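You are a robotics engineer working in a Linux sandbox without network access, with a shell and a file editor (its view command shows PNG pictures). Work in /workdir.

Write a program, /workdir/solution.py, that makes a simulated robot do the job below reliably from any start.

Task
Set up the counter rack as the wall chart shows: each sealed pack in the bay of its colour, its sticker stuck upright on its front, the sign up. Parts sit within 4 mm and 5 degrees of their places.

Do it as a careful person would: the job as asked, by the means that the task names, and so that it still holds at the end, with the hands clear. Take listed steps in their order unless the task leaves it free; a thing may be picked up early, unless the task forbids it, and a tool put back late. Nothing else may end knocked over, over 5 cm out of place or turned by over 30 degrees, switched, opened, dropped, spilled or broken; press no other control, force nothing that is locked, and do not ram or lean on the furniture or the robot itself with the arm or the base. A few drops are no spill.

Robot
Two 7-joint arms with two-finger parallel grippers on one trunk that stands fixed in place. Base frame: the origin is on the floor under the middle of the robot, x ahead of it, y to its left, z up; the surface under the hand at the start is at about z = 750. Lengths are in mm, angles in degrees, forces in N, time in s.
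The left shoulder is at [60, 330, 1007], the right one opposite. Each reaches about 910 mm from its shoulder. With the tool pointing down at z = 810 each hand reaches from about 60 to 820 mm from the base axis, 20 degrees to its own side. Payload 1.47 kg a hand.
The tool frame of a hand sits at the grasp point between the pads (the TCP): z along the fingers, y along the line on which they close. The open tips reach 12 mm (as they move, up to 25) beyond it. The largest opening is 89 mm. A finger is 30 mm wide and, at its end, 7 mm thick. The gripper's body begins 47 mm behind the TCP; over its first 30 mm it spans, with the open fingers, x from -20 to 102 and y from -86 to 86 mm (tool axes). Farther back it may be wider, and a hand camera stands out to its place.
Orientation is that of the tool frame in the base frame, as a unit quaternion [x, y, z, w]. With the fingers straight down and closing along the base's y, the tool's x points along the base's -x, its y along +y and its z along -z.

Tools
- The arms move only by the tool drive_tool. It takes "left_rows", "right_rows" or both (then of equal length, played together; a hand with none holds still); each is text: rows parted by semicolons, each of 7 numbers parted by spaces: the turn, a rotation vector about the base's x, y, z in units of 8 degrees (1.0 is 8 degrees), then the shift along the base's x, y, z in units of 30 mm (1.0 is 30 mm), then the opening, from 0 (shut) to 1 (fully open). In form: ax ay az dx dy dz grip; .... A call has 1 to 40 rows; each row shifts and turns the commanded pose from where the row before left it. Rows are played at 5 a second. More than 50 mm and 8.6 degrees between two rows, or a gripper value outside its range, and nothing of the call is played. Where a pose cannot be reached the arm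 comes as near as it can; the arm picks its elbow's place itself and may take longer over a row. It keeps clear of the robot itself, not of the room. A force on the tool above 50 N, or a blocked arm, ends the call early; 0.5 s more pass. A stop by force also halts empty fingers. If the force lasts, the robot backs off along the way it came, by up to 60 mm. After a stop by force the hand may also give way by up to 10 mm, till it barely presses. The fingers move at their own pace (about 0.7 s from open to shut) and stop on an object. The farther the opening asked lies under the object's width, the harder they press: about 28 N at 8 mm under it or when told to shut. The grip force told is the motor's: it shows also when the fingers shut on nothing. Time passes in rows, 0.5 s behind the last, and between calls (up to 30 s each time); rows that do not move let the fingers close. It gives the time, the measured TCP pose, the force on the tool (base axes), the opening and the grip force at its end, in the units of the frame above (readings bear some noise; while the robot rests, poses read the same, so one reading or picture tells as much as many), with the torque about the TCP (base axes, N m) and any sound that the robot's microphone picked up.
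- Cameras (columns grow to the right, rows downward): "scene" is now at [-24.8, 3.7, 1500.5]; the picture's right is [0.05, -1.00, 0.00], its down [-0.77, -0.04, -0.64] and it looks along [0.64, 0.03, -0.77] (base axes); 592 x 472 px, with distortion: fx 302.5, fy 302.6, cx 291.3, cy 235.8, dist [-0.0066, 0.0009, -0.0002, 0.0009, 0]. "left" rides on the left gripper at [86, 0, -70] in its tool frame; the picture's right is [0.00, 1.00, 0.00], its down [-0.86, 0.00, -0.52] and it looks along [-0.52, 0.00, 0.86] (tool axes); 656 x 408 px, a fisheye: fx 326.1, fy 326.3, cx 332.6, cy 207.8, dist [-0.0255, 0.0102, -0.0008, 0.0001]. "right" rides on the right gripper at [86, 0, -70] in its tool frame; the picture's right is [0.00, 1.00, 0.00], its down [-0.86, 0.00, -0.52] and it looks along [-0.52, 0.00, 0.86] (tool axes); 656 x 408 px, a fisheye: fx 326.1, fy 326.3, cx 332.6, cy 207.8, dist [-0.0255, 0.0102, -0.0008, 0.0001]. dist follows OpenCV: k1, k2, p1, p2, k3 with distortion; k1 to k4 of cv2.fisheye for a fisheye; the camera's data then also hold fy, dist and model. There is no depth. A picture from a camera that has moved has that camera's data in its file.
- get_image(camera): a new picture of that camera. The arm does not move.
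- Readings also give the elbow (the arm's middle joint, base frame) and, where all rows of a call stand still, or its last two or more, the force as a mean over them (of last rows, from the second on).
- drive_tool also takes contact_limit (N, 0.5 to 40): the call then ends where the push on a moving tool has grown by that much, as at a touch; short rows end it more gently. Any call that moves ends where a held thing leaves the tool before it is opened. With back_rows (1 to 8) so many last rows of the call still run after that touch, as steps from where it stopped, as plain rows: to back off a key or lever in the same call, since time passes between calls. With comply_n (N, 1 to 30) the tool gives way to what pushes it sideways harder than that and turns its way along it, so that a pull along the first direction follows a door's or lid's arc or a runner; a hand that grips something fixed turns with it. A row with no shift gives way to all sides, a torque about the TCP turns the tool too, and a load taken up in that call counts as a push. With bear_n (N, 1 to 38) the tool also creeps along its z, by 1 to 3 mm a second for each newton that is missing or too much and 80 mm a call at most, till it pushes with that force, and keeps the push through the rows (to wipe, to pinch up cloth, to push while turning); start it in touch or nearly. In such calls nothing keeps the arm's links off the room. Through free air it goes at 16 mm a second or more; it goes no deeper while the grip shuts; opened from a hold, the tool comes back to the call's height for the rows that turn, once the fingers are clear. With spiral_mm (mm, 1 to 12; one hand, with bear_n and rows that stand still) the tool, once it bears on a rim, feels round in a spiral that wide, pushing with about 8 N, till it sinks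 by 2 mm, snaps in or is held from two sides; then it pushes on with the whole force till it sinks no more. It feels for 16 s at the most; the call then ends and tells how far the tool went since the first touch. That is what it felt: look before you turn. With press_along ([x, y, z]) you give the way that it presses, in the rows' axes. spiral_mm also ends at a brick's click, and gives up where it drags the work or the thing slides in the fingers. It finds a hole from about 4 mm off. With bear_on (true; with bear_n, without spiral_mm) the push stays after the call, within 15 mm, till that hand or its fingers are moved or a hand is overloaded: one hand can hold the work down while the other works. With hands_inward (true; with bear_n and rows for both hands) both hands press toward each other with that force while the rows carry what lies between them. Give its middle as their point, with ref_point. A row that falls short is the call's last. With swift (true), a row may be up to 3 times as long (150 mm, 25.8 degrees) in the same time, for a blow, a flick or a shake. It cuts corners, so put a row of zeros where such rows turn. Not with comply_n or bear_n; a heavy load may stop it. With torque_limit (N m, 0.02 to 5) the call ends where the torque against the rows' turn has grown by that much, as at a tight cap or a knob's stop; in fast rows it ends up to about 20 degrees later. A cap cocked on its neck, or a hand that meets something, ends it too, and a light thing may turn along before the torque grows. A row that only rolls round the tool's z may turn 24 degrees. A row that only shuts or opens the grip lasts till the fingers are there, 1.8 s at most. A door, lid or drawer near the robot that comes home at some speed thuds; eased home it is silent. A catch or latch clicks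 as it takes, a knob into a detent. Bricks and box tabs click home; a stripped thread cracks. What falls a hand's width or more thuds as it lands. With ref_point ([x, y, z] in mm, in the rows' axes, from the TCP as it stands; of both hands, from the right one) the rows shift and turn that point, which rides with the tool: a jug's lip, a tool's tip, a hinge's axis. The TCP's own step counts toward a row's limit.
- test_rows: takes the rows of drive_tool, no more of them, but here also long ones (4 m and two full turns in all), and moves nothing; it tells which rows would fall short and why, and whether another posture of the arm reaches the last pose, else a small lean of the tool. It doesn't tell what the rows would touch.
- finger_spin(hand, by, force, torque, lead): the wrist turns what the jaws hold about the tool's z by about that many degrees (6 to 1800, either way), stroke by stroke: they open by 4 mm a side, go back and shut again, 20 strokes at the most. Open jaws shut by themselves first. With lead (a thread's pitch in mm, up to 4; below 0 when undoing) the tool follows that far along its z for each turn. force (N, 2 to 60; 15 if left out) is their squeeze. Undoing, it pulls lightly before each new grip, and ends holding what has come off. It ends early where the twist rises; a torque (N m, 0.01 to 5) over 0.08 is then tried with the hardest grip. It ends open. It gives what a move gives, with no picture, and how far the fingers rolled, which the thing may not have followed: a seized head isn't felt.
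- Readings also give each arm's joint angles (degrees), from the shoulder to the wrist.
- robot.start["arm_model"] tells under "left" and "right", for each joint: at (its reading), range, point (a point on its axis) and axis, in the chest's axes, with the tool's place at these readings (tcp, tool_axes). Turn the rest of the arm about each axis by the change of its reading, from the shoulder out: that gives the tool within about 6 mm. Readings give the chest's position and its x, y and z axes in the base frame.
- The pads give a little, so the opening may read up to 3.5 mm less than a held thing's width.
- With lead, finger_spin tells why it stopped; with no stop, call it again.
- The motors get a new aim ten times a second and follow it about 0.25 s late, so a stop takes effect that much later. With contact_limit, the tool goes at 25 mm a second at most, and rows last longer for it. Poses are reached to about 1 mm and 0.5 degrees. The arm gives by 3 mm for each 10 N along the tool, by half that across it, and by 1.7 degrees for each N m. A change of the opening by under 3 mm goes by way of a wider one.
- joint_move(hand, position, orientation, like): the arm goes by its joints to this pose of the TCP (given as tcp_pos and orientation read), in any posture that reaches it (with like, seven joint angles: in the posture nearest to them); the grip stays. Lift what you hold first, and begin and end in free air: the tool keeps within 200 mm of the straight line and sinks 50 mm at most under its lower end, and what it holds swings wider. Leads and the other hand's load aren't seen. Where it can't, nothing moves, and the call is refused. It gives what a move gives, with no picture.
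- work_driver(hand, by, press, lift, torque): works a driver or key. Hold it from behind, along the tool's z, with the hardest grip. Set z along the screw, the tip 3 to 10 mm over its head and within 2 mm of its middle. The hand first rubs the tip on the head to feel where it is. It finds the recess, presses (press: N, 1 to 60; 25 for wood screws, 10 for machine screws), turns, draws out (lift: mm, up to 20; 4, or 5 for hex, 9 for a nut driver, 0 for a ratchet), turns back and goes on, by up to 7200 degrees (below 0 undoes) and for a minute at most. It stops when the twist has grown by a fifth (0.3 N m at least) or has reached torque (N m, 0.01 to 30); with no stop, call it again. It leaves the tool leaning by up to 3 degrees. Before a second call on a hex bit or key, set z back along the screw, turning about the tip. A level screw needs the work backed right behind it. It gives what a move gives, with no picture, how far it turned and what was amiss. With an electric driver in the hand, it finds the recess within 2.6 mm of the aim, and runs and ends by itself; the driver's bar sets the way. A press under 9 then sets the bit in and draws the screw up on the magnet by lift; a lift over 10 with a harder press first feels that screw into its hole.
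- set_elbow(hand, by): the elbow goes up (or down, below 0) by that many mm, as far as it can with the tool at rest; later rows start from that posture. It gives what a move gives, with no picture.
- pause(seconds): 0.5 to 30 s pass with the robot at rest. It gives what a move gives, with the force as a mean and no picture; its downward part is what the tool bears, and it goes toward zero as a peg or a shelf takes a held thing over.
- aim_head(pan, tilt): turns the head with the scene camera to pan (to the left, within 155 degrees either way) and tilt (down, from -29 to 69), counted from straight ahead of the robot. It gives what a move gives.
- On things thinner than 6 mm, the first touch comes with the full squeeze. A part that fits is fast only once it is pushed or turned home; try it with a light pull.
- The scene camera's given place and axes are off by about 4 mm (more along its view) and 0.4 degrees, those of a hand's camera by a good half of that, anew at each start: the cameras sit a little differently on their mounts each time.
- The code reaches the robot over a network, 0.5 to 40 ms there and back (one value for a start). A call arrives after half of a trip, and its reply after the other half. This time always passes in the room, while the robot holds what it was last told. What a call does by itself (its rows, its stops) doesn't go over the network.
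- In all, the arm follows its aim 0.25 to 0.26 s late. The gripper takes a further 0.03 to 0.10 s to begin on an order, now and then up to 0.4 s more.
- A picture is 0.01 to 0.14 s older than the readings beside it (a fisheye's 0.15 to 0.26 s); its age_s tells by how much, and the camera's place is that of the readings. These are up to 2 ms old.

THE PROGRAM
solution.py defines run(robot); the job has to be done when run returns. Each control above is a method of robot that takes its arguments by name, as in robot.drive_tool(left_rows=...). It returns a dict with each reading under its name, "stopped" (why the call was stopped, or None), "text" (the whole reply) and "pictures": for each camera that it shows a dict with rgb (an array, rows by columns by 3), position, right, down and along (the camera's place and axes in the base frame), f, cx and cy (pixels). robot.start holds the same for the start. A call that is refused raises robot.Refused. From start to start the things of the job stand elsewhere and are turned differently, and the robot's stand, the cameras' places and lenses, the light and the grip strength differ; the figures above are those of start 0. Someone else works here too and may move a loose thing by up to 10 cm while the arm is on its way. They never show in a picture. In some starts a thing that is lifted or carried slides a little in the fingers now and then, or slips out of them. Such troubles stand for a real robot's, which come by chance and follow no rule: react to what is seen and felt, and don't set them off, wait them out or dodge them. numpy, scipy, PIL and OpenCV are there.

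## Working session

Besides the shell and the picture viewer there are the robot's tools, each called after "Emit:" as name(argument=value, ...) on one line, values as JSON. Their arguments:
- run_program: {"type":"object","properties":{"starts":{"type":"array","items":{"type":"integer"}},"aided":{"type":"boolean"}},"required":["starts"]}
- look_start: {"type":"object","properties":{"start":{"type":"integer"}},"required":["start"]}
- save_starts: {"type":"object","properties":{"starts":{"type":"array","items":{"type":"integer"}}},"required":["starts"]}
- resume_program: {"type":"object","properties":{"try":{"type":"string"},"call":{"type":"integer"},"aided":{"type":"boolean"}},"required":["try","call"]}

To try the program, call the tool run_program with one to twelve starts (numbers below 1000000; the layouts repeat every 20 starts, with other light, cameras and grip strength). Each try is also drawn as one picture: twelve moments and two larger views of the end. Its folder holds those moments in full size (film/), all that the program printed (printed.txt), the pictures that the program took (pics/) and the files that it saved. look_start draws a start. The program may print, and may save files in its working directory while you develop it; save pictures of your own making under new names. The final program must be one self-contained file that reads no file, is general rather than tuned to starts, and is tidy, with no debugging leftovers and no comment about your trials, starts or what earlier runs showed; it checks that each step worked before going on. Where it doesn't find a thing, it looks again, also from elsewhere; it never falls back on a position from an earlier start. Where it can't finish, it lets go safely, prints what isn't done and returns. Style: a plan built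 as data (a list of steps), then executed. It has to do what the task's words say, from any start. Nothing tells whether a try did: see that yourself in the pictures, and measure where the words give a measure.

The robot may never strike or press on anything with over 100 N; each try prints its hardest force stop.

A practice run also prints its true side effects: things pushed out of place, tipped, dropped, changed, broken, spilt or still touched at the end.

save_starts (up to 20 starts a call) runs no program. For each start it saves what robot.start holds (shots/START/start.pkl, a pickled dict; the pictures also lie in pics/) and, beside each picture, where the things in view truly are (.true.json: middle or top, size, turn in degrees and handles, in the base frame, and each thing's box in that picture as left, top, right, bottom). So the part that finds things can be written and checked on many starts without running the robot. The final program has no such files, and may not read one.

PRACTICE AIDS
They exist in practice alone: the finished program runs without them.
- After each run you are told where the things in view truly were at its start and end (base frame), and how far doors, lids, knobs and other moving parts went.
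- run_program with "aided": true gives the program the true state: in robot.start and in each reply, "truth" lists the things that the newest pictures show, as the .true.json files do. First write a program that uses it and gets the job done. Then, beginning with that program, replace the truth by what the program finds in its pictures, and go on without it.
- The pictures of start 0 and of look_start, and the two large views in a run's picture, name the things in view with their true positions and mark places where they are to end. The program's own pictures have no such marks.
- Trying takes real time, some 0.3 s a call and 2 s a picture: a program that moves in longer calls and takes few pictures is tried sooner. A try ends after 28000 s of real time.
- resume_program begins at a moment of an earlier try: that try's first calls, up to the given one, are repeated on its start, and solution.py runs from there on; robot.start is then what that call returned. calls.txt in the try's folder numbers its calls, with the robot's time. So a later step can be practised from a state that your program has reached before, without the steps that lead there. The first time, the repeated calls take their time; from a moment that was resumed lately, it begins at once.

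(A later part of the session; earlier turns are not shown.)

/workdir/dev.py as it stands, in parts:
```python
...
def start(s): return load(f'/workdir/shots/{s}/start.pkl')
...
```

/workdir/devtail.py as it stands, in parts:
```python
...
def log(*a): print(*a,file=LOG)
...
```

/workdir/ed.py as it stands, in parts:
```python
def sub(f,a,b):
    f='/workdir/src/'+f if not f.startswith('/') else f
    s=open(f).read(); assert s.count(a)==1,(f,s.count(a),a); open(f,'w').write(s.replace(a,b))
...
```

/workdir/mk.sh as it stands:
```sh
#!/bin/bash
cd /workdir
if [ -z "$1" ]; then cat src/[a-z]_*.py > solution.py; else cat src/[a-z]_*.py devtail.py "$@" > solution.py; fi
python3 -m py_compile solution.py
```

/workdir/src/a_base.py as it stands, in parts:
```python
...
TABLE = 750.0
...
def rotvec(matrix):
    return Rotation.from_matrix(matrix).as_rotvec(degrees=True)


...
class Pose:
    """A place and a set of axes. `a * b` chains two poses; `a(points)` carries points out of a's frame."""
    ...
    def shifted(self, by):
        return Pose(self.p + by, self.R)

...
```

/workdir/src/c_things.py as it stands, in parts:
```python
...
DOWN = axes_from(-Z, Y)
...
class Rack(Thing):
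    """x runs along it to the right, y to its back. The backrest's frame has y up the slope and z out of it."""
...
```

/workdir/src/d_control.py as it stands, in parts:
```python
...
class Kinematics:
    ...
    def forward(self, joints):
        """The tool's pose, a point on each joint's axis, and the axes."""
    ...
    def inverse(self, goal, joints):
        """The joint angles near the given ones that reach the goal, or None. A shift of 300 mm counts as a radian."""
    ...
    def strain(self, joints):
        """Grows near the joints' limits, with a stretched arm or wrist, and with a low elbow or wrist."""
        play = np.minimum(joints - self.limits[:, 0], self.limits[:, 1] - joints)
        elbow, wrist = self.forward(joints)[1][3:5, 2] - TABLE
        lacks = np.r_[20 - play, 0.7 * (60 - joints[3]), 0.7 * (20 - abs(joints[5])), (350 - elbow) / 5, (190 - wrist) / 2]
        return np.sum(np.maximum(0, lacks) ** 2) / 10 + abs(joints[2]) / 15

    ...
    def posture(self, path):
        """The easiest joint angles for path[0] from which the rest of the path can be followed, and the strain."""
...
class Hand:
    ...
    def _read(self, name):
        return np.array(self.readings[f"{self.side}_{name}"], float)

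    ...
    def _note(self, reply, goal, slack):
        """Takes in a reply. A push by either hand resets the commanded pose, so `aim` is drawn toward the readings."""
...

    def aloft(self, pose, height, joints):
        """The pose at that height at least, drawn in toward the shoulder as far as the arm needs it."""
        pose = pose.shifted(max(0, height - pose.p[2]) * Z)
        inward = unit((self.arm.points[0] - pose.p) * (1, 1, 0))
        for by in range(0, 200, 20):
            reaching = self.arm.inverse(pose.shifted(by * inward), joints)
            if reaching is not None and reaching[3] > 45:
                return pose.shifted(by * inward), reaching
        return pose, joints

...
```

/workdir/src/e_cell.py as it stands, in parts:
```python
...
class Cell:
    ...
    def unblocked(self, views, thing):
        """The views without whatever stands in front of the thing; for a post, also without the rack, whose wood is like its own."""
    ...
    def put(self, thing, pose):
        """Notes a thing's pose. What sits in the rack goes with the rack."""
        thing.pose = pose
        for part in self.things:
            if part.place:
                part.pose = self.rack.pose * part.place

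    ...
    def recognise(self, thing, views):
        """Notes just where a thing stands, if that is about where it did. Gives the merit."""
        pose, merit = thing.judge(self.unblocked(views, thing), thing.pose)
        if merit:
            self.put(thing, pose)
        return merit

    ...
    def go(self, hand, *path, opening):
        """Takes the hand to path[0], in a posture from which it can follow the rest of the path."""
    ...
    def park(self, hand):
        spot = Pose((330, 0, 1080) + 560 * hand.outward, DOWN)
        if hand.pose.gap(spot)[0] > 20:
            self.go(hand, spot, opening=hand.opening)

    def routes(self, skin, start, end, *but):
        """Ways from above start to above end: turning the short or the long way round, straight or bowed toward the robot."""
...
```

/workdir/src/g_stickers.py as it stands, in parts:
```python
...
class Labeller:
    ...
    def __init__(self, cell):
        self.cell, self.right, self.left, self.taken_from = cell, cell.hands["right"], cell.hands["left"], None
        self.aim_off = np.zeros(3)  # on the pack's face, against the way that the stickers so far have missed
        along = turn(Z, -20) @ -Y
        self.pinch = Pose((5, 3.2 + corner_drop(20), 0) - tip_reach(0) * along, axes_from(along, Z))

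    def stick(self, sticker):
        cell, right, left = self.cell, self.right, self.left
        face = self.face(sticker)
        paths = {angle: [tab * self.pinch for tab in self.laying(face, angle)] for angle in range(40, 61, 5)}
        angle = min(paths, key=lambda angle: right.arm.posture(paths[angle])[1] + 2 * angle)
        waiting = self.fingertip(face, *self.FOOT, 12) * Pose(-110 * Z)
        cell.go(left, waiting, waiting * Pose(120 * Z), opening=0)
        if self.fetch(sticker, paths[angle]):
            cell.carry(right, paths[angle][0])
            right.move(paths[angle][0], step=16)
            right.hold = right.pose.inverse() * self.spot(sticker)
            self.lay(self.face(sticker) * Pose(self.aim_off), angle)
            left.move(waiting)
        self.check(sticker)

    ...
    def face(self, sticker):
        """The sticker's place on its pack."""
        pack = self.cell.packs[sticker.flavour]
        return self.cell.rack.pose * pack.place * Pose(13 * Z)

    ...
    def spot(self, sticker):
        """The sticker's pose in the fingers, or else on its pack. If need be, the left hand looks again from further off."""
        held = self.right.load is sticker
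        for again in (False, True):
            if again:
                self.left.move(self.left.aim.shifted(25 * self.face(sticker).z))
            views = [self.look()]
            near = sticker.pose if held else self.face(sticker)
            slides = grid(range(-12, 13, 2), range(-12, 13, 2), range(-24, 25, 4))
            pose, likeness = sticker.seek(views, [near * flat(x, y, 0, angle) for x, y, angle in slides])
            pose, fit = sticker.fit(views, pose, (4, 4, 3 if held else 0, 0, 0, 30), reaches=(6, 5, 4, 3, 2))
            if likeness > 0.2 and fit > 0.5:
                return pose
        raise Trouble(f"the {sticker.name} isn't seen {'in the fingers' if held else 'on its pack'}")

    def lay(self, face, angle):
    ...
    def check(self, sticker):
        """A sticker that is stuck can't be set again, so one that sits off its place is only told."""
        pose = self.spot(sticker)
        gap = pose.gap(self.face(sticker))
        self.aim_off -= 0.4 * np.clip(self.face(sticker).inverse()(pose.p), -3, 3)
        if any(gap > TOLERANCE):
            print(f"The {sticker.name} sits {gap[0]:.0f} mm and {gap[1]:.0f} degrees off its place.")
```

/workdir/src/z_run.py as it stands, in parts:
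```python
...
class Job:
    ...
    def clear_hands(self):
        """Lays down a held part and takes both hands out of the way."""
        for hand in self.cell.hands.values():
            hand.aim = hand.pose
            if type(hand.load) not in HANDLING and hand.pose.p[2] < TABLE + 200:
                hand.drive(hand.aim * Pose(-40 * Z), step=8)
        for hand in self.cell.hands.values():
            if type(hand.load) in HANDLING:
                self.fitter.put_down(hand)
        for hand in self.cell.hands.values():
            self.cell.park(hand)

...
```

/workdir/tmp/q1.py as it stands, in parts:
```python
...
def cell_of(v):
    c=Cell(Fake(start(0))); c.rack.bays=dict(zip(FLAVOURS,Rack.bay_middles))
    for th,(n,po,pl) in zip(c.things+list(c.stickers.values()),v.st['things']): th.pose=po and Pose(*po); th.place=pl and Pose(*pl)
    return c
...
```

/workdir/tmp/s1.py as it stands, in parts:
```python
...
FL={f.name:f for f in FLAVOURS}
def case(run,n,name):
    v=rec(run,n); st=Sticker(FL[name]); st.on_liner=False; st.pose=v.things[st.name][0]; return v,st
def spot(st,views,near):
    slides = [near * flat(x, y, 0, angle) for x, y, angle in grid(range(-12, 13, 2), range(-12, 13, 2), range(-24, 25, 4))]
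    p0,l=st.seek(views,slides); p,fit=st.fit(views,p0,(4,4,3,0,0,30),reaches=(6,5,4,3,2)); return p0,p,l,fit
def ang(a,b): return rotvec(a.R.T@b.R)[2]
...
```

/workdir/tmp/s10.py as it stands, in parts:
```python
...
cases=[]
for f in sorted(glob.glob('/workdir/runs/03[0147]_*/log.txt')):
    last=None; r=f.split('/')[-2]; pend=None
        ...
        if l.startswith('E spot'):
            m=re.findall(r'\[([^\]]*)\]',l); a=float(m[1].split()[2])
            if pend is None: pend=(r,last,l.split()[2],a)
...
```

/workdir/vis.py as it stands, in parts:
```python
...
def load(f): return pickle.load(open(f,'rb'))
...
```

```bash
cd /workdir; cat lib.py | head -60; cat py; head -30 tmp/s1.py; ls runs/037_start117 | head -100 | tr '\n' ' '; cat > tmp/k1.py <<'E'
import pickle,numpy as np
for n in (292,298,305,321,326):
    d=pickle.load(open('/workdir/runs/037_start117/%03d.pkl'%n,'rb'))[2]
    print(n,{k:v for k,v in d.items() if 'joint' in k or 'elbow' in k or 'tcp' in k})
E
./py tmp/k1.py
```

```text
import numpy as np, cv2, pickle
from scipy.spatial.transform import Rotation as Rot
def unit(v):
    v=np.asarray(v,float); return v/np.linalg.norm(v)
def frame(z,y=None,x=None):
    z=unit(z)
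    if y is not None:
        y=np.asarray(y,float); y=unit(y-z*(y@z)); x=np.cross(y,z)
    else:
        x=np.asarray(x,float); x=unit(x-z*(x@z)); y=np.cross(z,x)
    return np.column_stack([x,y,z])
def rot(axis,deg): return Rot.from_rotvec(unit(axis)*np.radians(deg)).as_matrix()
DOWN=frame([0,0,-1],y=[0,1,0])
CAM=np.array([86,0,-70.]); CAMR=np.column_stack([[0,1,0],[-0.8563,0,-0.5166],[-0.5166,0,0.8563]])
class Arm:
    def __init__(s,start,h):
        m=start['arm_model'][h]; s.at=np.array(m['at']); s.rng=np.array(m['range'])
        c=np.array(start['chest position']); A=np.array(start['chest axes']).T
        s.pt=np.array(m['point'])@A.T+c; s.ax=np.array(m['axis'])@A.T; s.ax/=np.linalg.norm(s.ax,axis=1)[:,None]
        s.tcp=A@np.array(m['tcp'])+c; s.R=A@np.array(m['tool_axes']).T
    def fk(s,q):
        Rs=Rot.from_rotvec(s.ax*np.radians(q-s.at)[:,None]).as_matrix()
        R=np.eye(3); t=np.zeros(3); P=np.zeros((7,3)); A=np.zeros((7,3))
        for i in range(7):
            P[i]=R@s.pt[i]+t; A[i]=R@s.ax[i]
            t=R@(s.pt[i]-Rs[i]@s.pt[i])+t; R=R@Rs[i]
        return R@s.tcp+t,R@s.R,P,A
    def ik(s,p,R,q0,rest=None,n=80):
        q=np.array(q0,float)
        for it in range(n):
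            p1,R1,P,A=s.fk(q)
            e=np.r_[(p-p1)/300,Rot.from_matrix(R@R1.T).as_rotvec()]
            J=np.vstack([np.cross(A,p1-P).T/300,A.T])
            Ji=J.T@np.linalg.inv(J@J.T+2e-3*np.eye(6))
            dq=Ji@e
            if rest is not None and it<n-15: dq+=(np.eye(7)-np.linalg.pinv(J)@J)@(np.radians(rest-q)*0.3)
            dq*=min(1,0.3/(np.abs(dq).max()+1e-9))
            q=np.clip(q+np.degrees(dq),s.rng[:,0]+3,s.rng[:,1]-3)
        p1,R1,P,A=s.fk(q)
        return q,np.linalg.norm(p-p1)+300*Rot.from_matrix(R@R1.T).magnitude()
    def best(s,p,R,q0):
        sg=1 if s.ax[0][2]>0 else -1
        az=sg*np.degrees(np.arctan2(p[1]-s.pt[0][1],p[0]-s.pt[0][0])); out=[]
        for d in (0,50,-50):
            for j7 in (-120,0,120):
                seed=np.array([az+d,-abs(d)*.4,-d*.8,110,0,70,j7]); rest=seed.copy()
                q,e=s.ik(p,R,seed,rest,50)
                if e<1.5:
                    m=np.minimum(q-s.rng[:,0],s.rng[:,1]-q)
                    out.append((np.sum(np.maximum(0,30-m)**2)/10+np.abs(q-q0).max()/10+abs(q[2])/10+abs(q[4])/20,q))
        return min(out,key=lambda o:o[0])[1] if out else None
class Bot:
    def __init__(s,robot):
        s.r=robot; s.last=robot.start; s.g={'left':1.0,'right':1.0}; s.n=0; s.arm={h:Arm(robot.start,h) for h in ('left','right')} if 'arm_model' in robot.start else None
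    def pose(s,h):
        return np.array(s.last[h+'_tcp_pos'],float), Rot.from_quat(s.last[h+'_orientation']).as_matrix()
    def rows(s,h,p,R,g,step=40,turn=8,p0=None,R0=None):
        if p0 is None: p0,R0=s.pose(h)
        d=np.asarray(p,float)-p0; w=Rot.from_matrix(R@R0.T).as_rotvec(degrees=True)
        n=int(max(1,np.ceil(np.linalg.norm(d)/step),np.ceil(np.linalg.norm(w)/turn)))
#!/bin/bash
cd /workdir; PYTHONPATH=/workdir:$PYTHONPATH exec python3 "$@"
__name__='x'; exec(open('tmp/v1.py').read())
FL={f.name:f for f in FLAVOURS}
def case(run,n,name):
    v=rec(run,n); st=Sticker(FL[name]); st.on_liner=False; st.pose=v.things[st.name][0]; return v,st
def spot(st,views,near):
    slides = [near * flat(x, y, 0, angle) for x, y, angle in grid(range(-12, 13, 2), range(-12, 13, 2), range(-24, 25, 4))]
    p0,l=st.seek(views,slides); p,fit=st.fit(views,p0,(4,4,3,0,0,30),reaches=(6,5,4,3,2)); return p0,p,l,fit
def ang(a,b): return rotvec(a.R.T@b.R)[2]
if len(sys.argv)>1:
  ims=[]
  for a in sys.argv[1:]:
    run,n,name=a.split(':'); v,st=case(run,int(n),name); p0,p,l,fit=spot(st,[v],st.pose)
    print(a,'seek',ang(st.pose,p0),'fit',ang(st.pose,p),l,fit)
    im=gridview(v,st.pose,-30,30,-32,26,res=0.125,step=100,gain=1.6,label=a)
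    e=st.edges(v,p); px,nr,vis,found=match_edges(v,p,e,3,st.weakest)
    def on(px):
        d=v.rays(px); t=((st.pose.p-v.pose.p)@st.pose.z)/(d@st.pose.z); q=st.pose.inverse()(v.pose.p+d*t[:,None]); return np.column_stack([(q[:,0]+30)*8,(26-q[:,1])*8]).astype(int)
    for a_,b_,f in zip(on(v.project(p(e.middle))),on(px),found):
        cv2.circle(im,tuple(a_),2,(255,255,0),-1)
        if f: cv2.circle(im,tuple(b_),3,(0,255,0),1)
    ims.append(im)
  save('tmp/o.png',tile(ims,3))
004.pkl 009.pkl 013.pkl 018.pkl 023.pkl 028.pkl 031.pkl 036.pkl 041.pkl 046.pkl 051.pkl 054.pkl 059.pkl 064.pkl 069.pkl 074.pkl 077.pkl 082.pkl 087.pkl 093.pkl 097.pkl 102.pkl 107.pkl 110.pkl 115.pkl 122.pkl 127.pkl 134.pkl 149.pkl 156.pkl 161.pkl 168.pkl 183.pkl 190.pkl 195.pkl 202.pkl 217.pkl 224.pkl 229.pkl 236.pkl 251.pkl 258.pkl 263.pkl 272.pkl 274.pkl 277.pkl 279.pkl 284.pkl 286.pkl 292.pkl 298.pkl 305.pkl 311.pkl 315.pkl 321.pkl 326.pkl calls.txt film film.png log.txt offs.txt pics printed.txt solution.py 292 {'left_tcp_pos': [330.0, 556.8, 1080.6], 'left_joint angles': [-120.4, -51.7, 49.6, 118.7, 37.0, 98.6, 102.1], 'left_elbow': [198.7, 170.9, 1217.6], 'right_tcp_pos': [420.5, -40.1, 857.6], 'right_joint angles': [35.1, 7.3, 3.8, 127.6, -0.7, 45.2, -143.1], 'right_elbow': [133.3, -277.0, 1290.9], "right joints allow a turn about the tool's z of": [320.0, -30.0], "left joints allow a turn about the tool's z of": [310.0, -110.0]}
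298 {'left_tcp_pos': [330.0, 556.8, 1080.6], 'left_joint angles': [-120.4, -51.7, 49.6, 118.7, 37.0, 98.6, 102.1], 'left_elbow': [198.7, 170.9, 1217.6], 'right_tcp_pos': [397.4, -22.3, 857.6], 'right_joint angles': [36.0, 6.3, 6.5, 128.9, -1.1, 44.9, -139.3], 'right_elbow': [125.3, -275.2, 1290.6], "right joints allow a turn about the tool's z of": [320.0, -30.0], "left joints allow a turn about the tool's z of": [310.0, -110.0]}
305 {'left_tcp_pos': [330.0, 556.7, 1080.6], 'left_joint angles': [-120.4, -51.7, 49.6, 118.7, 37.0, 98.6, 102.1], 'left_elbow': [198.7, 170.9, 1217.6], 'right_tcp_pos': [510.1, -230.2, 1050.4], 'right_joint angles': [64.5, -5.6, -49.6, 107.2, -4.4, 76.6, -164.0], 'right_elbow': [98.7, -341.0, 1302.8], "right joints allow a turn about the tool's z of": [340.0, -10.0], "left joints allow a turn about the tool's z of": [310.0, -110.0]}
321 {'left_tcp_pos': [330.4, 558.6, 1080.2], 'left_joint angles': [-127.0, -57.5, 50.0, 118.0, 41.8, 103.0, 97.0], 'left_elbow': [229.6, 171.8, 1191.8], 'right_tcp_pos': [392.8, 42.0, 846.9], 'right_joint angles': [-81.6, -101.8, 69.3, 71.2, 62.3, 122.0, 101.1], 'right_elbow': [66.4, -33.6, 966.1], "right joints allow a turn about the tool's z of": [70.0, 0.0], "left joints allow a turn about the tool's z of": [310.0, -110.0]}
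326 {'left_tcp_pos': [330.4, 558.6, 1080.2], 'left_joint angles': [-127.0, -57.5, 50.0, 118.0, 41.8, 103.0, 97.0], 'left_elbow': [229.6, 171.8, 1191.8], 'right_tcp_pos': [397.4, 44.6, 781.7], 'right_joint angles': [-80.4, -101.5, 79.8, 70.9, 61.5, 114.2, 107.5], 'right_elbow': [61.0, -35.7, 955.5], "right joints allow a turn about the tool's z of": [70.0, -270.0], "left joints allow a turn about the tool's z of": [310.0, -110.0]}
```

```bash
cd /workdir; grep -h "joint " runs/0[23]*/log.txt | grep -v REFUSED | wc -l; grep -c REFUSED runs/*/log.txt | grep -v ':0'; grep -h "can't rise" runs/*/log.txt | wc -l;  grep -l "can't rise" runs/*/log.txt; ./py - <<'E'
import pickle,numpy as np
s=pickle.load(open('/workdir/shots/0/start.pkl','rb'))
print(s['arm_model']['right']['range'],s['arm_model']['right']['point'],s['arm_model']['right']['axis'],s['arm_model']['right']['at'])
print(s['arm_model']['left']['range'])
E
```

```text
1683
runs/030_start77/log.txt:2
runs/037_start117/log.txt:2
16
runs/037_start117/log.txt
[[-175.0, 175.0], [-116.0, 118.0], [-175.0, 175.0], [-3.0, 181.0], [-175.0, 175.0], [-95.0, 178.0], [-175.0, 175.0]] [[60.0, -330.0, 0.0], [60.0, -330.0, 0.0], [7.9, -272.8, 282.6], [47.9, -304.0, 296.3], [322.0, -521.6, 325.2], [322.0, -521.6, 325.2], [381.1, -569.4, 228.2]] [[0.0, 0.0, 1.0], [0.7395, 0.6732, 0.0], [-0.1777, 0.1952, 0.9645], [0.6239, 0.7803, -0.043], [0.7697, -0.6231, -0.1393], [0.6292, 0.7772, 0.0], [0.0, 0.0, -1.0]] [-47.69, -15.31, 9.37, 113.13, 2.49, 81.99, 141.01]
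[[-175.0, 175.0], [-116.0, 118.0], [-175.0, 175.0], [-3.0, 181.0], [-175.0, 175.0], [-95.0, 178.0], [-175.0, 175.0]]
```

```bash
cd /workdir; cat tmp/v1.py | head -50; cat > tmp/k2.py <<'E'
import pickle,glob,sys
src=''.join(open(f).read() for f in sorted(glob.glob('/workdir/src/[a-z]_*.py'))); exec(src)
np.set_printoptions(suppress=True,precision=0,linewidth=200)
s=pickle.load(open('/workdir/shots/0/start.pkl','rb')); K={h:Kinematics(s,h) for h in('left','right')}
rows=[]
for d in sorted(glob.glob('/workdir/runs/03[37]_*')):
    who={}
    for l in open(d+'/log.txt'):
        if ' pic ' in l: who[int(l.split()[0][1:])]=l.split()[3]
    for f in sorted(glob.glob(d+'/*.pkl')):
        n=int(f[-7:-4]); r=pickle.load(open(f,'rb'))[2]
        for h in K:
            j=np.array(r[h+'_joint angles']); e=np.array(r[h+'_elbow']); p=np.array(r[h+'_tcp_pos'])
            rows.append((d[-12:],n,h,who.get(n),K[h].strain(j),e*(1,1 if h=='left' else -1,1),j,p))
pickle.dump(rows,open('tmp/k2.pkl','wb'))
st=np.array([r[4] for r in rows]); ey=np.array([r[5][1] for r in rows])
print(len(rows),np.percentile(st,(50,90,95,99,100)),np.percentile(ey,(0,1,5,10,50,90)))
seen=set()
for r in rows:
    key=(r[0],r[2],tuple((r[6]/15).round()))
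    if (r[4]>45 or r[5][1]<170) and key not in seen: seen.add(key); print(*r[:4],'%.0f'%r[4],*r[5:])
E
./py tmp/k2.py | cut -c1-200 | tail -70
```

```text
exec(open('dev.py').read()); exec(open('src/z_run.py').read())
class Fake:
    Refused=KeyError
    def __init__(s,st): s.start=st
def cell_of(v):
    c=Cell(Fake(start(0))); c.rack.bays=dict(zip(FLAVOURS,Rack.bay_middles))
    for t,(name,po,pl) in zip(c.things+list(c.stickers.values()),v.st['things']): t.pose=po and Pose(*po); t.place=pl and Pose(*pl)
    return c
def show(v,c,things,k=1.2):
    im=np.clip(cv2.resize(v.rgb*(0.45+0.55*c.unblocked([v],things[0])[0].clear[...,None]),None,fx=k,fy=k,interpolation=cv2.INTER_CUBIC)*1.4,0,255).astype(np.uint8)
    for th in things:
        u=c.unblocked([v],th)[0]; e=th.edges(u,th.pose)
        px,n,vis,found=match_edges(u,th.pose,e,4,th.weakest); p0=u.project(th.pose(e.middle))
        for a,b,s,f in zip(p0,px,vis,found):
            if s or f: cv2.circle(im,tuple(np.round((a+.5)*k).astype(int)),2,(0,255,0) if f and np.linalg.norm(a-b)<2 else (255,255,0) if f else (255,0,0),-1)
    return np.ascontiguousarray(im[::-1,::-1])
if __name__=='__main__':
    ims=[]
    for n in sys.argv[2:]:
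        v=rec(sys.argv[1],int(n)); c=cell_of(v)
        t=v.T['counter rack'][0]; c.put(c.rack,tpose(t).shifted(-46*Z))
        ims.append(show(v,c,[c.rack]+[p for p in c.posts if p.pose and p.pose.p[2]>800]))
    save('tmp/o.png',tile(ims,2))Traceback (most recent call last):
  File "/workdir/tmp/k2.py", line 8, in <module>
    for l in open(d+'/log.txt'):
             ~~~~^^^^^^^^^^^^^^
FileNotFoundError: [Errno 2] No such file or directory: '/workdir/runs/033_start100/log.txt'
```

```bash
cd /workdir; ls runs/033_start100 | head; ls runs/*/log.txt | wc -l; sed -i "s#runs/03\[37\]_\*#runs/03[01247]_*#; s#    who={}#    who={}\n    if not glob.glob(d+'/log.txt'): continue#" tmp/k2.py; ./py tmp/k2.py | cut -c1-200 > tmp/k2.txt; wc -l tmp/k2.txt; head -70 tmp/k2.txt; grep -B3 -A3 REFUSED runs/030_start77/log.txt
```

```text
calls.txt
film.png
printed.txt
solution.py
66
164 tmp/k2.txt
5680 [ 1.  7. 13. 21. 89.] [ 34. 104. 179. 224. 280. 359.]
/030_start46 45 left lies_between_fingers/look 2 [ 208.  157. 1197.] [ 55.  41. -27.  98.  -6.  65. 133.] [529. 124. 778.]
/030_start46 351 right lies_between_fingers/look 1 [ 258.  166. 1153.] [ 38.  51.   9.  75. -26.  86. 154.] [503. -19. 780.]
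/030_start46 449 right lies_between_fingers/look 3 [ 205.  166. 1212.] [ 58.  38. -42. 114. -17.  60. 128.] [ 518. -304.  792.]
/030_start48 88 right approach/hover/look 22 [ 296.  165. 1072.] [ 35.  67.   7.  40.  21.  56. -64.] [638. 207. 850.]
/030_start48 93 right lies_between_fingers/look 31 [ 301.  154. 1045.] [ 34.  73.   8.  41.  21.  51. -67.] [639. 204. 778.]
/030_start48 254 left approach/hover/look 8 [ 226.  108. 1112.] [ 52.  59.   3.  47. -22. 103. 146.] [476. -83. 851.]
/030_start48 259 left lies_between_fingers/look 4 [ 237.  105. 1091.] [ 52.  63.   3.  52. -22.  95. 148.] [478. -82. 781.]
/030_start48 288 right approach/hover/look 0 [ 214.  127. 1162.] [ 52.  49.   6.  69. -27. 103. 153.] [430.  29. 851.]
/030_start48 293 right lies_between_fingers/look 1 [ 226.  118. 1134.] [ 50.  55.   7.  70. -28.  96. 156.] [433.  28. 779.]
/030_start60 17 left approach/hover/look 6 [  89.   86. 1180.] [-85. -54.  90. 142.  37.  44.  62.] [458. 391. 852.]
/030_start60 22 left lies_between_fingers/look 7 [ 129.   84. 1163.] [-94. -55. 106. 142.  44.  34.  63.] [459. 388. 777.]
/030_start60 26 left insert/measure/look 20 [  60.   51. 1113.] [-79. -68.  96. 113.  78.  47. 167.] [595.  42. 879.]
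/030_start60 29 left insert/measure/look 19 [  70.   49. 1104.] [-81. -69.  99. 112.  80.  46. 166.] [598.  44. 859.]
/030_start60 34 left sits_right/look 20 [  24.   56. 1126.] [-72. -66.  94. 120.  78.  46. 167.] [558.  46. 882.]
/030_start61 304 left insert/measure/look 6 [ 180.  166. 1227.] [-111.  -42.   90.  115.   81.   99.   52.] [550. 198. 959.]
/030_start63 302 right approach/hover/look 2 [ 118.  109. 1193.] [ 81.  41. -27.  86.  -5.  95. 149.] [348.  25. 852.]
/030_start65 133 left insert/measure/look 0 [ 202.  161. 1205.] [  51.   38.   -3.   87.  -32.   38. -112.] [ 562. -160.  878.]
/030_start65 136 left insert/measure/look 0 [ 203.  155. 1204.] [  52.   39.   -4.   88.  -34.   36. -110.] [ 563. -160.  863.]
/030_start65 141 left sits_right/look 0 [ 175.  168. 1231.] [  56.   31.   -5.   96.  -35.   36. -106.] [ 520. -157.  884.]
/030_start65 318 right approach/hover/look 2 [ 144.   96. 1171.] [ 75.  47. -28.  78.  -6.  96. 144.] [404.  18. 853.]
/030_start65 323 right lies_between_fingers/look 2 [ 155.   84. 1146.] [ 74.  53. -26.  80.  -4.  89. 145.] [404.  16. 780.]
/030_start74 303 right approach/hover/look 1 [ 205.  121. 1161.] [ 54.  49.   8.  69. -26. 104. 155.] [405.  48. 850.]
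/030_start74 308 right lies_between_fingers/look 1 [ 212.  112. 1136.] [ 54.  54.   7.  71. -26.  97. 158.] [402.  47. 782.]
/030_start74 349 left insert/measure/look 13 [-114.  168. 1187.] [-32. -57.  62. 134.  56.  51. 164.] [ 417.   15. 1045.]
/030_start76 301 right approach/hover/look 4 [ 232.  117. 1115.] [ 50.  58.   7.  52. -31. 108. 146.] [480.  37. 851.]
/030_start76 306 right lies_between_fingers/look 4 [ 244.  109. 1087.] [ 48.  65.   9.  52. -32. 102. 150.] [481.  37. 780.]
/030_start76 342 right approach/hover/look 2 [ 236.  121. 1123.] [ 48.  57.   9.  55. -31. 108. 149.] [474.  32. 850.]
/030_start77 297 left insert/measure/look 5 [ 151.  155. 1231.] [-102.  -42.   81.  108.   82.  102.   65.] [ 556.  143. 1045.]
/030_start77 302 left insert/measure/look 6 [ 169.  149. 1218.] [-107.  -44.   90.  116.   87.   98.   56.] [554. 153. 961.]
/030_start77 336 left carry_out/survey/look 8 [ 152.   59. 1098.] [-100.  -78.   57.   90.   76.  122.  162.] [ 512.  101. 1047.]
/030_start77 340 left carry_out/survey/look 4 [ 238.  126. 1131.] [-121.  -71.   60.  102.   62.  113.  125.] [ 512.  392. 1050.]
/030_start77 362 right approach/hover/look 9 [  73.   83. 1170.] [-84. -50. 131.  87.   3.  89. 130.] [384.  26. 852.]
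/030_start77 367 right lies_between_fingers/look 9 [  78.   65. 1140.] [-86. -56. 134.  89.   6.  82. 132.] [382.  27. 781.]
/030_start77 395 right approach/hover/look 6 [  -1.  100. 1181.] [-62. -53.  93. 137.  14.  64. 105.] [ 389. -261.  862.]
/030_start77 400 right lies_between_fingers/look 7 [  20.   78. 1160.] [-70. -56. 106. 138.  20.  57. 108.] [ 388. -259.  791.]
/030_start78 318 right stick/measure/look 0 [ 258.  164. 1153.] [ 40.  51.  -1.  64.  14.  46. 119.] [627. 174. 875.]
/030_start78 515 right lies_between_fingers/look 2 [ 179.  146. 1212.] [ 64.  38. -32. 109. -28.  57. 127.] [ 539. -159.  792.]
/031_start81 275 left lies_between_fingers/look 2 [ 190.  161. 1212.] [ 51.  36.   9. 100. -25.  76. 158.] [365. -18. 782.]
/031_start81 295 left approach/hover/look 8 [  23.   86. 1172.] [-70. -52. 113.  99.  20.  82. 121.] [363. -22. 852.]
/031_start81 300 left lies_between_fingers/look 8 [  27.   70. 1147.] [-73. -57. 119. 100.  24.  75. 122.] [364. -20. 782.]
/031_start81 402 right approach/hover/look 6 [ -33.  145. 1221.] [-49. -43.  91. 142.   2.  56. 110.] [ 377. -210.  862.]
/031_start81 407 right lies_between_fingers/look 7 [  -8.  113. 1201.] [-60. -46. 107. 143.   7.  48. 113.] [ 374. -208.  791.]
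/031_start82 18 left approach/hover/look 6 [  87.  105. 1202.] [-83. -49.  86. 152.  37.  33.  52.] [422. 444. 849.]
/031_start82 23 left lies_between_fingers/look 7 [ 142.  120. 1200.] [-98. -45. 106. 152.  43.  20.  53.] [423. 446. 779.]
/031_start82 27 left insert/measure/look 19 [  38.   56. 1123.] [-75. -66.  94. 121.  78.  45. 166.] [571.  83. 878.]
/031_start82 35 left sits_right/look 20 [   3.   62. 1128.] [-67. -65.  91. 128.  77.  45. 167.] [533.  84. 883.]
/031_start82 39 left approach/hover/look 6 [  63.  105. 1201.] [-77. -48.  89. 138.  37.  54.  75.] [452. 293. 847.]
/031_start82 44 left lies_between_fingers/look 7 [  97.   96. 1189.] [-86. -50. 104. 138.  44.  45.  75.] [453. 294. 779.]
/031_start82 65 left approach/hover/look 7 [ 170.  128. 1197.] [-106.  -47.  100.  130.   25.   42.   71.] [514. 437. 848.]
/031_start82 70 left lies_between_fingers/look 8 [ 203.  126. 1173.] [-114.  -51.  113.  130.   31.   34.   72.] [515. 438. 778.]
/031_start82 74 left insert/measure/look 6 [  84.  114. 1215.] [-82. -45.  94. 135.  80.  31. 140.] [563. 244. 878.]
/031_start82 77 left insert/measure/look 7 [  95.  115. 1210.] [-86. -45.  99. 134.  82.  31. 138.] [569. 244. 861.]
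/031_start82 82 left sits_right/look 6 [  43.  122. 1218.] [-72. -44.  87. 142.  76.  32. 143.] [527. 243. 884.]
/031_start82 85 left sits_right/look 5 [  15.  122. 1212.] [-64. -48.  74. 141.  66.  40. 150.] [520. 243. 942.]
/031_start82 137 right stick/measure/look 0 [ 219.  159. 1189.] [ 46.  42.   5.  80.   6.  38. 130.] [524. 230. 877.]
/031_start82 333 right lies_between_fingers/look 1 [ 202.  165. 1206.] [ 53.  37. -11. 100. -17.  82. 154.] [ 428. -107.  792.]
/031_start83 289 right approach/hover/look 2 [ 126.  109. 1194.] [ 80.  42. -26.  86.  -5.  95. 149.] [352.  24. 850.]
/031_start84 124 left insert/measure/look 0 [ 249.  167. 1169.] [  42.   47.   -4.   73.  -26.   40. -122.] [ 672. -103.  877.]
/031_start84 127 left insert/measure/look 0 [ 248.  161. 1164.] [  44.   48.   -7.   74.  -25.   37. -122.] [ 674. -103.  860.]
/031_start84 132 left sits_right/look 0 [ 217.  168. 1203.] [  47.   39.   -7.   85.  -28.   36. -118.] [ 630. -102.  881.]
/031_start84 275 left approach/hover/look 4 [ 236.  112. 1114.] [ 50.  59.  10.  52. -38. 104. 140.] [495. -56. 850.]
/031_start84 280 left lies_between_fingers/look 3 [ 238.  108. 1092.] [ 50.  64.  10.  54. -38.  98. 144.] [492. -55. 780.]
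/031_start84 300 left approach/hover/look 8 [ 107.   66. 1136.] [-91. -58. 124.  81.   7.  86. 118.] [472.   2. 853.]
/031_start84 305 left lies_between_fingers/look 9 [ 116.   57. 1109.] [-92. -64. 128.  82.  10.  79. 120.] [472.   3. 781.]
/031_start85 295 right approach/hover/look 2 [ 145.   98. 1174.] [ 75.  47. -28.  78.  -6.  96. 144.] [405.  16. 850.]
/031_start85 300 right lies_between_fingers/look 2 [ 156.   85. 1147.] [ 74.  53. -26.  80.  -3.  90. 146.] [403.  17. 780.]
/031_start85 371 left insert/measure/look 5 [ -71.  116. 1164.] [-48. -62.  67. 126.  67.  57. 157.] [ 467.   11. 1044.]
/031_start86 46 left lies_between_fingers/look 2 [ 211.  158. 1196.] [ 55.  41. -27.  97.  -6.  65. 133.] [531. 123. 778.]
/031_start86 256 right approach/hover/look 1 [ 220.  146. 1180.] [ 51.  44. -11.  74. -14.  90. 144.] [504. -19. 851.]
E recog post True fit 1.00 like 0.74 moved [1.8 4.9] err [0.4 0.7 0. ] y-11.4 t0/90
E plan ('post', 'right', 'lean 45', 25)
  #324 drive r hover/go [ 389  -36 1054] F [-0.3, -1.1, -0.4] w 32.1  
  #325 joint_move REFUSED it found no way there; nothing moved
E >> stand the right post: it found no way there; nothing moved
  #326 joint r clear_hands/park/go/swing [ 330 -560 1080] F [-0.3, 0.0, -0.2] w 32.1  [-55 -25  12 122   5  82 134]
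  #327 joint r carry_out/survey/go/swing [ 510 -230 1057] F [0.2, -0.9, 0.2] w 32.1  [  65   -6  -50  106   -4   78 -164]
--
E recog post True fit 0.95 like 0.70 moved [0.3 0.3] err [0.4 0.4 0. ] y-11.1 t0/90
E plan ('post', 'right', 'lean 45', 25)
  #343 test approach/hover/go/reaches right hand would fall short: row 25 (row 25: the arm would meet the other arm; short by 6.0 mm and 0.0 degrees; another posture of the arm reaches the
  #344 joint_move REFUSED it found no way there; nothing moved
E >> stand the right post: it found no way there; nothing moved
  #346 drive r survey/go [ 468 -369 1071] F [-0.3, -0.2, -0.5] w 88.6  
  #348 pic r carry_out/survey/look
```

```bash
cd /workdir; sed -n '330,345p' runs/037_start117/calls.txt | cut -c1-160; cat > solution.py <<'E'
import numpy as np
def run(robot):
    def show(t,r): print(t,r.get('stopped'),r['right_tcp_pos'],r['right_joint angles'],r['right_elbow'],'|',r['left_joint angles'],r['left_elbow'])
    show('start',robot.start)
    print(robot.test_rows(right_rows="0 0 0 0 0 1 0.33;"*5+"0 0 0 0 0 1 0.33")['text'][:600])
    r=robot.set_elbow(hand='right',by=300); show('elbow',r); print(r['text'][:300])
    print(robot.test_rows(right_rows="0 0 0 0 0 1 0.33;"*5+"0 0 0 0 0 1 0.33")['text'][:600])
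    r=robot.drive_tool(right_rows="0 0 0 0 0 1 0.33;"*5+"0 0 0 0 0 1 0.33"); show('up',r)
    r=robot.set_elbow(hand='left',by=300); show('elbow l',r); print(r['text'][:300])
    r=robot.joint_move(hand='left',position=[330,560,1080],orientation=[0,1,0,0],like=[55,-25,-12,122,-5,82,-134]); show('swing l',r)
E

```

```text
330 591.8 s drive_tool
331 599.5 s drive_tool
332 602.0 s drive_tool
333 603.3 s drive_tool
334 605.2 s drive_tool
335 607.5 s drive_tool
336 609.7 s drive_tool
337 611.2 s drive_tool
338 612.1 s drive_tool
339 612.9 s drive_tool
340 613.7 s drive_tool
341 614.5 s drive_tool
342 615.3 s drive_tool
343 616.1 s drive_tool
344 616.9 s drive_tool
```

Emit:
resume_program(try="037_start117", call=337)

```text
start 117: the program ran to its end; ended at 621 s after 6 calls; force stops 0; side effects: none; picture: runs/038_start117/film.png
truly, at the start (base frame, mm): counter rack middle [522.0, -2.0, 796.0], turned -85.0 degrees; sealed tart pack middle [435.0, 340.0, 763.0], turned -175.0 degrees; tart sticker middle [501.0, -267.0, 805.0], turned -106.0 degrees; sealed pillow biscuit pack middle [379.0, 200.0, 763.0], turned 155.0 degrees; pillow biscuit sticker middle [474.0, -363.0, 805.0], turned -106.0 degrees; sealed berry biscuit pack middle [353.0, 356.0, 763.0], turned -176.0 degrees; berry biscuit sticker middle [515.0, -219.0, 805.0], turned -106.0 degrees; sealed matcha biscuit pack middle [543.0, 280.0, 763.0], turned -180.0 degrees; matcha biscuit sticker middle [487.0, -315.0, 805.0], turned -106.0 degrees; sign post middle [359.0, 19.0, 757.0], turned -131.0 degrees; sign post middle [421.0, -39.0, 757.0], turned -113.0 degrees; shop sign middle [388.0, -279.0, 776.0], turned -93.0 degrees; sticker stand middle [494.0, -291.0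, 780.0], turned -106.0 degrees; weighing bowl middle [670.0, 320.0, 784.0], turned -90.0 degrees; mix label middle [635.0, -230.0, 750.0], turned -78.0 degrees; tart label middle [685.0, -215.0, 750.0], turned -98.0 degrees
truly, at the end (base frame, mm): counter rack middle [523.0, -2.0, 796.0], turned -85.0 degrees; sealed tart pack middle [509.0, 118.0, 824.0], turned -85.0 degrees; tart sticker middle [498.0, 117.0, 832.0], turned -85.0 degrees; sealed pillow biscuit pack middle [516.0, 37.0, 824.0], turned -85.0 degrees; pillow biscuit sticker middle [504.0, 37.0, 830.0], turned -85.0 degrees; sealed berry biscuit pack middle [522.0, -41.0, 824.0], turned -85.0 degrees; berry biscuit sticker middle [511.0, -44.0, 830.0], turned -85.0 degrees; sealed matcha biscuit pack middle [529.0, -121.0, 824.0], turned -85.0 degrees; matcha biscuit sticker middle [518.0, -122.0, 832.0], turned -86.0 degrees; sign post middle [558.0, 122.0, 847.0], turned -86.0 degrees; sign post middle [398.0, -24.0, 757.0], turned -20.0 degrees; shop sign middle [388.0, -279.0, 776.0], turned -93.0 degrees; tongs middle [650.0, -25.0, 765.0], turned -84.0 degrees; weighing bowl middle [670.0, 320.0, 784.0], turned -90.0 degrees; pillow biscuit middle [758.0, 73.0, 759.0], turned -1.0 degrees; pillow biscuit middle [758.0, 95.0, 759.0], turned 30.0 degrees
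start None [380.3, 89.3, 947.0] [-123.3, -98.7, -21.8, 47.8, 161.9, 165.2, 125.7] [203.4, -72.8, 1013.4] | [-126.9, -57.4, 50.2, 118.1, 41.6, 102.8, 96.9] [230.8, 171.4, 1195.8]
right hand would fall short: row 1, 2, 3, 4, 5, 6 (row 1: the arm would meet the other arm; short by 29.0 mm and 0.0 degrees; no clear posture reaches the last pose from here)
elbow None [380.1, 89.4, 946.9] [-123.3, -98.7, -21.7, 47.7, 161.9, 165.2, 125.7] [203.4, -72.8, 1013.4] | [-126.9, -57.4, 50.2, 118.1, 41.6, 102.8, 96.9] [230.8, 171.4, 1195.8]
clock: 612.1
left_tcp_pos: [330.1, 558.7, 1078.8]
left_orientation: [0.002, 1.0, 0.0, 0.001]
left_wrist_force: [0.3, -0.6, 0.8]
left_torque: [0.03, 0.0, 0.0]
left_grip_width: 88.7
left_grip_force: 0.0
left_joint angles: [-126.9, -57.4, 50.2, 118.1, 41.6, 102.8, 96.9]
left_elbow: [230.8, 171.4, 1195.
right hand would fall short: row 1, 2, 3, 4, 5, 6 (row 1: the arm would meet the other arm; short by 29.0 mm and 0.0 degrees; no clear posture reaches the last pose from here)
up None [380.3, 89.3, 947.6] [-123.2, -98.5, -21.7, 47.5, 161.9, 165.2, 125.7] [206.6, -70.4, 1013.0] | [-126.9, -57.4, 50.2, 118.1, 41.6, 102.8, 96.9] [230.8, 171.4, 1195.8]
elbow l None [380.3, 89.3, 947.6] [-123.2, -98.5, -21.7, 47.5, 161.9, 165.2, 125.7] [206.6, -70.4, 1013.0] | [-74.9, -27.7, 26.5, 121.7, 12.1, 83.6, 127.4] [56.9, 229.9, 1288.9]
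clock: 614.4
left_tcp_pos: [330.1, 558.7, 1078.6]
left_orientation: [0.002, 1.0, -0.001, 0.0]
left_wrist_force: [-0.6, -0.3, 1.0]
left_torque: [0.0, -0.01, -0.04]
left_grip_width: 88.7
left_grip_force: 0.0
left_joint angles: [-74.9, -27.7, 26.5, 121.7, 12.1, 83.6, 127.4]
left_elbow: [56.9, 229.9, 12
swing l None [380.3, 89.3, 947.6] [-123.2, -98.5, -21.7, 47.5, 161.9, 165.2, 125.7] [206.6, -70.4, 1013.0] | [60.3, -70.8, -48.0, 115.6, -50.9, 115.5, -167.6] [-39.3, 580.8, 1135.9]
```

```bash
cd /workdir; cat > tmp/k3.py <<'E'
import pickle,glob,sys
src=''.join(open(f).read() for f in sorted(glob.glob('/workdir/src/[a-z]_*.py'))); exec(src)
np.set_printoptions(suppress=True,precision=0,linewidth=200)
s=pickle.load(open('/workdir/shots/0/start.pkl','rb')); K={h:Kinematics(s,h) for h in('left','right')}
for h,o in (('left',1),('right',-1)):
    j,st=K[h].posture([Pose((330,560*o,1080),DOWN)]); print(h,j,st,K[h].forward(j)[1][3])
rows=pickle.load(open('tmp/k2.pkl','rb')); seen={}
for r in rows:
    if abs(abs(r[7][1])-560)<6 and abs(r[7][0]-330)<6:
        seen[(r[0],r[2],tuple((r[6]/5).round()))]=r
R=sorted(seen.values(),key=lambda r:r[5][1]); print(len(R), np.percentile([r[5][1] for r in R],(0,5,10,25,50,75,100)))
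for r in R[:25]+R[25::25]: print(*r[:4],'%.0f'%r[4],*r[5:7])
E
./py tmp/k3.py
```

```text
left [-57. -25.  13. 122.   5.  83. 134.] 0.8464430931514376 [  28.  260. 1295.]
right [-57. -25.  13. 122.   5.  83. 134.] 0.8468108423312625 [  28. -260. 1295.]
209 [171. 228. 236. 261. 264. 296. 614.]
/030_start77 330 left carry_out/survey/look 3 [ 224.  171. 1198.] [-126.  -56.   50.  118.   41.  102.   98.]
/030_start61 334 left lies_between_fingers/look 3 [ 200.  171. 1220.] [-120.  -51.   50.  119.   37.   98.  102.]
037_start117 305 left carry_out/survey/look 3 [ 199.  171. 1218.] [-120.  -52.   50.  119.   37.   99.  102.]
037_start117 326 left lies_between_fingers/look 3 [ 230.  172. 1192.] [-127.  -58.   50.  118.   42.  103.   97.]
/030_start77 348 left carry_out/survey/look 3 [ 246.  174. 1176.] [-131.  -61.   49.  118.   44.  106.   94.]
/032_start91 97 left survey/look 3 [ 183.  175. 1230.] [-116.  -47.   49.  119.   34.   95.  105.]
/032_start91 82 left survey/look 3 [ 148.  183. 1251.] [-108.  -41.   46.  120.   29.   91.  111.]
/032_start93 450 right survey/look 2 [  86.  212. 1280.] [-87. -31.  35. 121.  17.  85. 122.]
/032_start93 466 right survey/look 2 [  78.  214. 1280.] [-86. -31.  34. 121.  17.  85. 123.]
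/031_start81 344 left lies_between_fingers/look 2 [  67.  224. 1286.] [-79. -29.  30. 122.  14.  84. 126.]
/031_start81 397 right carry_out/survey/look 2 [  61.  227. 1286.] [-78. -28.  29. 122.  13.  84. 126.]
/032_start91 330 right survey/look 2 [  63.  229. 1287.] [-77. -28.  28. 121.  13.  84. 127.]
/032_start99 415 right survey/look 2 [  61.  230. 1287.] [-76. -28.  28. 121.  12.  84. 127.]
/032_start99 402 right survey/look 2 [  66.  231. 1288.] [-77. -28.  28. 121.  13.  84. 127.]
/032_start91 343 right survey/look 2 [  57.  231. 1287.] [-76. -28.  27. 121.  12.  84. 127.]
/032_start90 250 left survey/look 2 [  55.  234. 1291.] [-73. -28.  25. 122.  11.  84. 128.]
/032_start91 43 left survey/look 2 [  55.  235. 1287.] [-73. -27.  25. 122.  12.  84. 128.]
037_start113 86 left sits_right/look 2 [  54.  235. 1288.] [-73. -27.  25. 121.  11.  84. 129.]
/030_start61 30 left carry_out/survey/look 2 [  55.  236. 1289.] [-72. -27.  25. 121.  11.  84. 129.]
/032_start95 419 left survey/look 2 [  54.  236. 1287.] [-73. -27.  25. 121.  11.  84. 128.]
/030_start78 267 left carry_out/survey/look 2 [  57.  236. 1293.] [-73. -27.  25. 121.  11.  83. 129.]
/032_start91 360 left survey/look 2 [  53.  236. 1289.] [-72. -27.  24. 122.  11.  84. 129.]
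/032_start95 341 left survey/look 2 [  51.  236. 1288.] [-72. -27.  24. 122.  11.  83. 129.]
/032_start84 28 left survey/look 2 [  58.  237. 1288.] [-74. -27.  26. 121.  12.  83. 128.]
/030_start78 217 left carry_out/survey/look 2 [  50.  237. 1288.] [-72. -27.  24. 121.  10.  84. 129.]
/031_start85 364 left lies_between_fingers/look 2 [  51.  238. 1290.] [-71. -27.  24. 122.  11.  84. 129.]
/031_start87 326 left lies_between_fingers/look 1 [  28.  261. 1295.] [-56. -24.  12. 122.   5.  82. 134.]
/031_start83 327 left lies_between_fingers/look 1 [  26.  262. 1295.] [-55. -25.  11. 122.   5.  82. 134.]
/032_start84 156 right approach/hover/look 1 [  28.  264. 1294.] [-55. -24.  11. 122.   5.  83. 135.]
/032_start84 226 right approach/hover/look 1 [  25.  265. 1294.] [-54. -25.  11. 122.   5.  82. 135.]
/030_start65 289 right lies_between_fingers/look 0 [  -5.  292. 1294.] [-34. -24.  -5. 122.  -2.  82. 141.]
/030_start65 323 left lies_between_fingers/look 1 [ -16.  322. 1295.] [-18. -25. -17. 121.  -7.  83. 147.]
/031_start88 321 left approach/drag/look 3 [ -55.  373. 1282.] [  7. -32. -35. 121. -18.  86. 157.]
```

```bash
cd /workdir; cat > tmp/e.py <<'E'
from ed import *
sub('g_stickers.py','''        self.aim_off = np.zeros(3)  # on the pack's face, against the way that the stickers so far have missed
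''','')
sub('g_stickers.py','self.lay(self.face(sticker) * Pose(self.aim_off), angle)','self.lay(self.face(sticker), angle)')
sub('g_stickers.py','''        pose = self.spot(sticker)
        gap = pose.gap(self.face(sticker))
        self.aim_off -= 0.4 * np.clip(self.face(sticker).inverse()(pose.p), -3, 3)
''','''        gap = self.spot(sticker).gap(self.face(sticker))
''')
sub('g_stickers.py','''            pose, fit = sticker.fit(views, pose, (4, 4, 3 if held else 0, 0, 0, 30), reaches=(6, 5, 4, 3, 2))
''','''            pose, fit = sticker.fit(views, pose, (4, 4, 3 if held else 0, 0, 0, 30), reaches=(6, 5, 4, 3, 2))
            if held and fit < 0.95:  # it may hang twisted
                pose, fit = sticker.fit(views, pose, (4, 4, 3, 0, 4, 30), reaches=(6, 5, 4, 3, 2))
''')
sub('d_control.py','''    def aloft(self, pose''','''    def raise_elbow(self):
        """An elbow that has sunk toward the chest is in the other arm's way."""
        if self._read("elbow")[2] < self.arm.points[0][2] + 270:
            self._note(self.robot.set_elbow(hand=self.side, by=300), self.aim, 8)

    def aloft(self, pose''')
sub('e_cell.py','''            self.go(hand, spot, opening=hand.opening)
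''','''            self.go(hand, spot, opening=hand.opening)
        hand.raise_elbow()
''')
sub('z_run.py','''        for hand in self.cell.hands.values():
            self.cell.park(hand)
''','''        for hand in sorted(self.cell.hands.values(), key=lambda hand: -hand.pose.p[2]):
            self.cell.park(hand)
''')
E
PYTHONPATH=. python3 tmp/e.py; cat > tmp/s11.py <<'E'
import sys; sys.argv=sys.argv[:1]; exec(open('tmp/s1.py').read())
import re
cases=[]
for f in sorted(glob.glob('/workdir/runs/03[0147]_*/log.txt')):
    last=None; r=f.split('/')[-2]; pend=None
    for l in open(f):
        if ' pic ' in l: last=int(l.split()[0][1:])
        if l.startswith('E spot'):
            m=re.findall(r'\[([^\]]*)\]',l); a=float(m[1].split()[2])
            if pend is None: pend=(r,last,l.split()[2],a)
            else: cases.append(pend+(a,)); pend=None
R=[]
for r,n,nm,a_used,a_end in cases:
    v,st=case(r,n,nm); c=cell_of(v); c.recognise(c.rack,[v]); pk=c.packs[FL[nm]]; F=c.rack.pose.R@Rack.backrest.R
    q,fit=c.rack.fit(c.unblocked([v],c.rack),c.rack.pose,(8,8,1.5,0,0,5),reaches=(3,2,2)); lift=(TABLE-q.p[2])*Z; c.put(c.rack,q.shifted(lift)); v.pose=v.pose.shifted(lift)
    p0,p,l,fit=spot(st,[v],st.pose)
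    p2,fit2=st.fit([v],p,(4,4,3,0,4,30),reaches=(6,5,4,3,2))
    R.append((fit,fit2,a_end+a_used-ang(st.pose,p),a_end+a_used-ang(st.pose,p2),rotvec(p.R.T@p2.R)[1]))
    if fit<0.96 or abs(R[-1][2])>2: print(r,n,nm,np.round(R[-1],2).tolist())
R=np.array(R); print(len(R),R.mean(0).round(2).tolist(),R.std(0).round(2).tolist())
E
OMP_NUM_THREADS=1 ./py tmp/s11.py; ./py -c "
import pickle,numpy as np
s=pickle.load(open('/workdir/shots/0/start.pkl','rb')); print(s['arm_model']['left']['point'][0], s['chest position'])"
```

```text
030_start76 203 berry [1.0, 1.0, -2.4, -4.17, -1.32]
031_start88 161 pillow [1.0, 1.0, 2.76, 1.8, -0.83]
037_start116 144 tart [0.88, 1.0, 4.33, -0.77, -4.22]
128 [1.0, 1.0, -0.02, -0.92, -0.75] [0.01, 0.0, 0.65, 0.9, 0.69]
[60.0, 330.0, 0.0] [0.1, 0.0, 1007.0]
```

```bash
cd /workdir; ./mk.sh /dev/null
```

```text
(no output)
```

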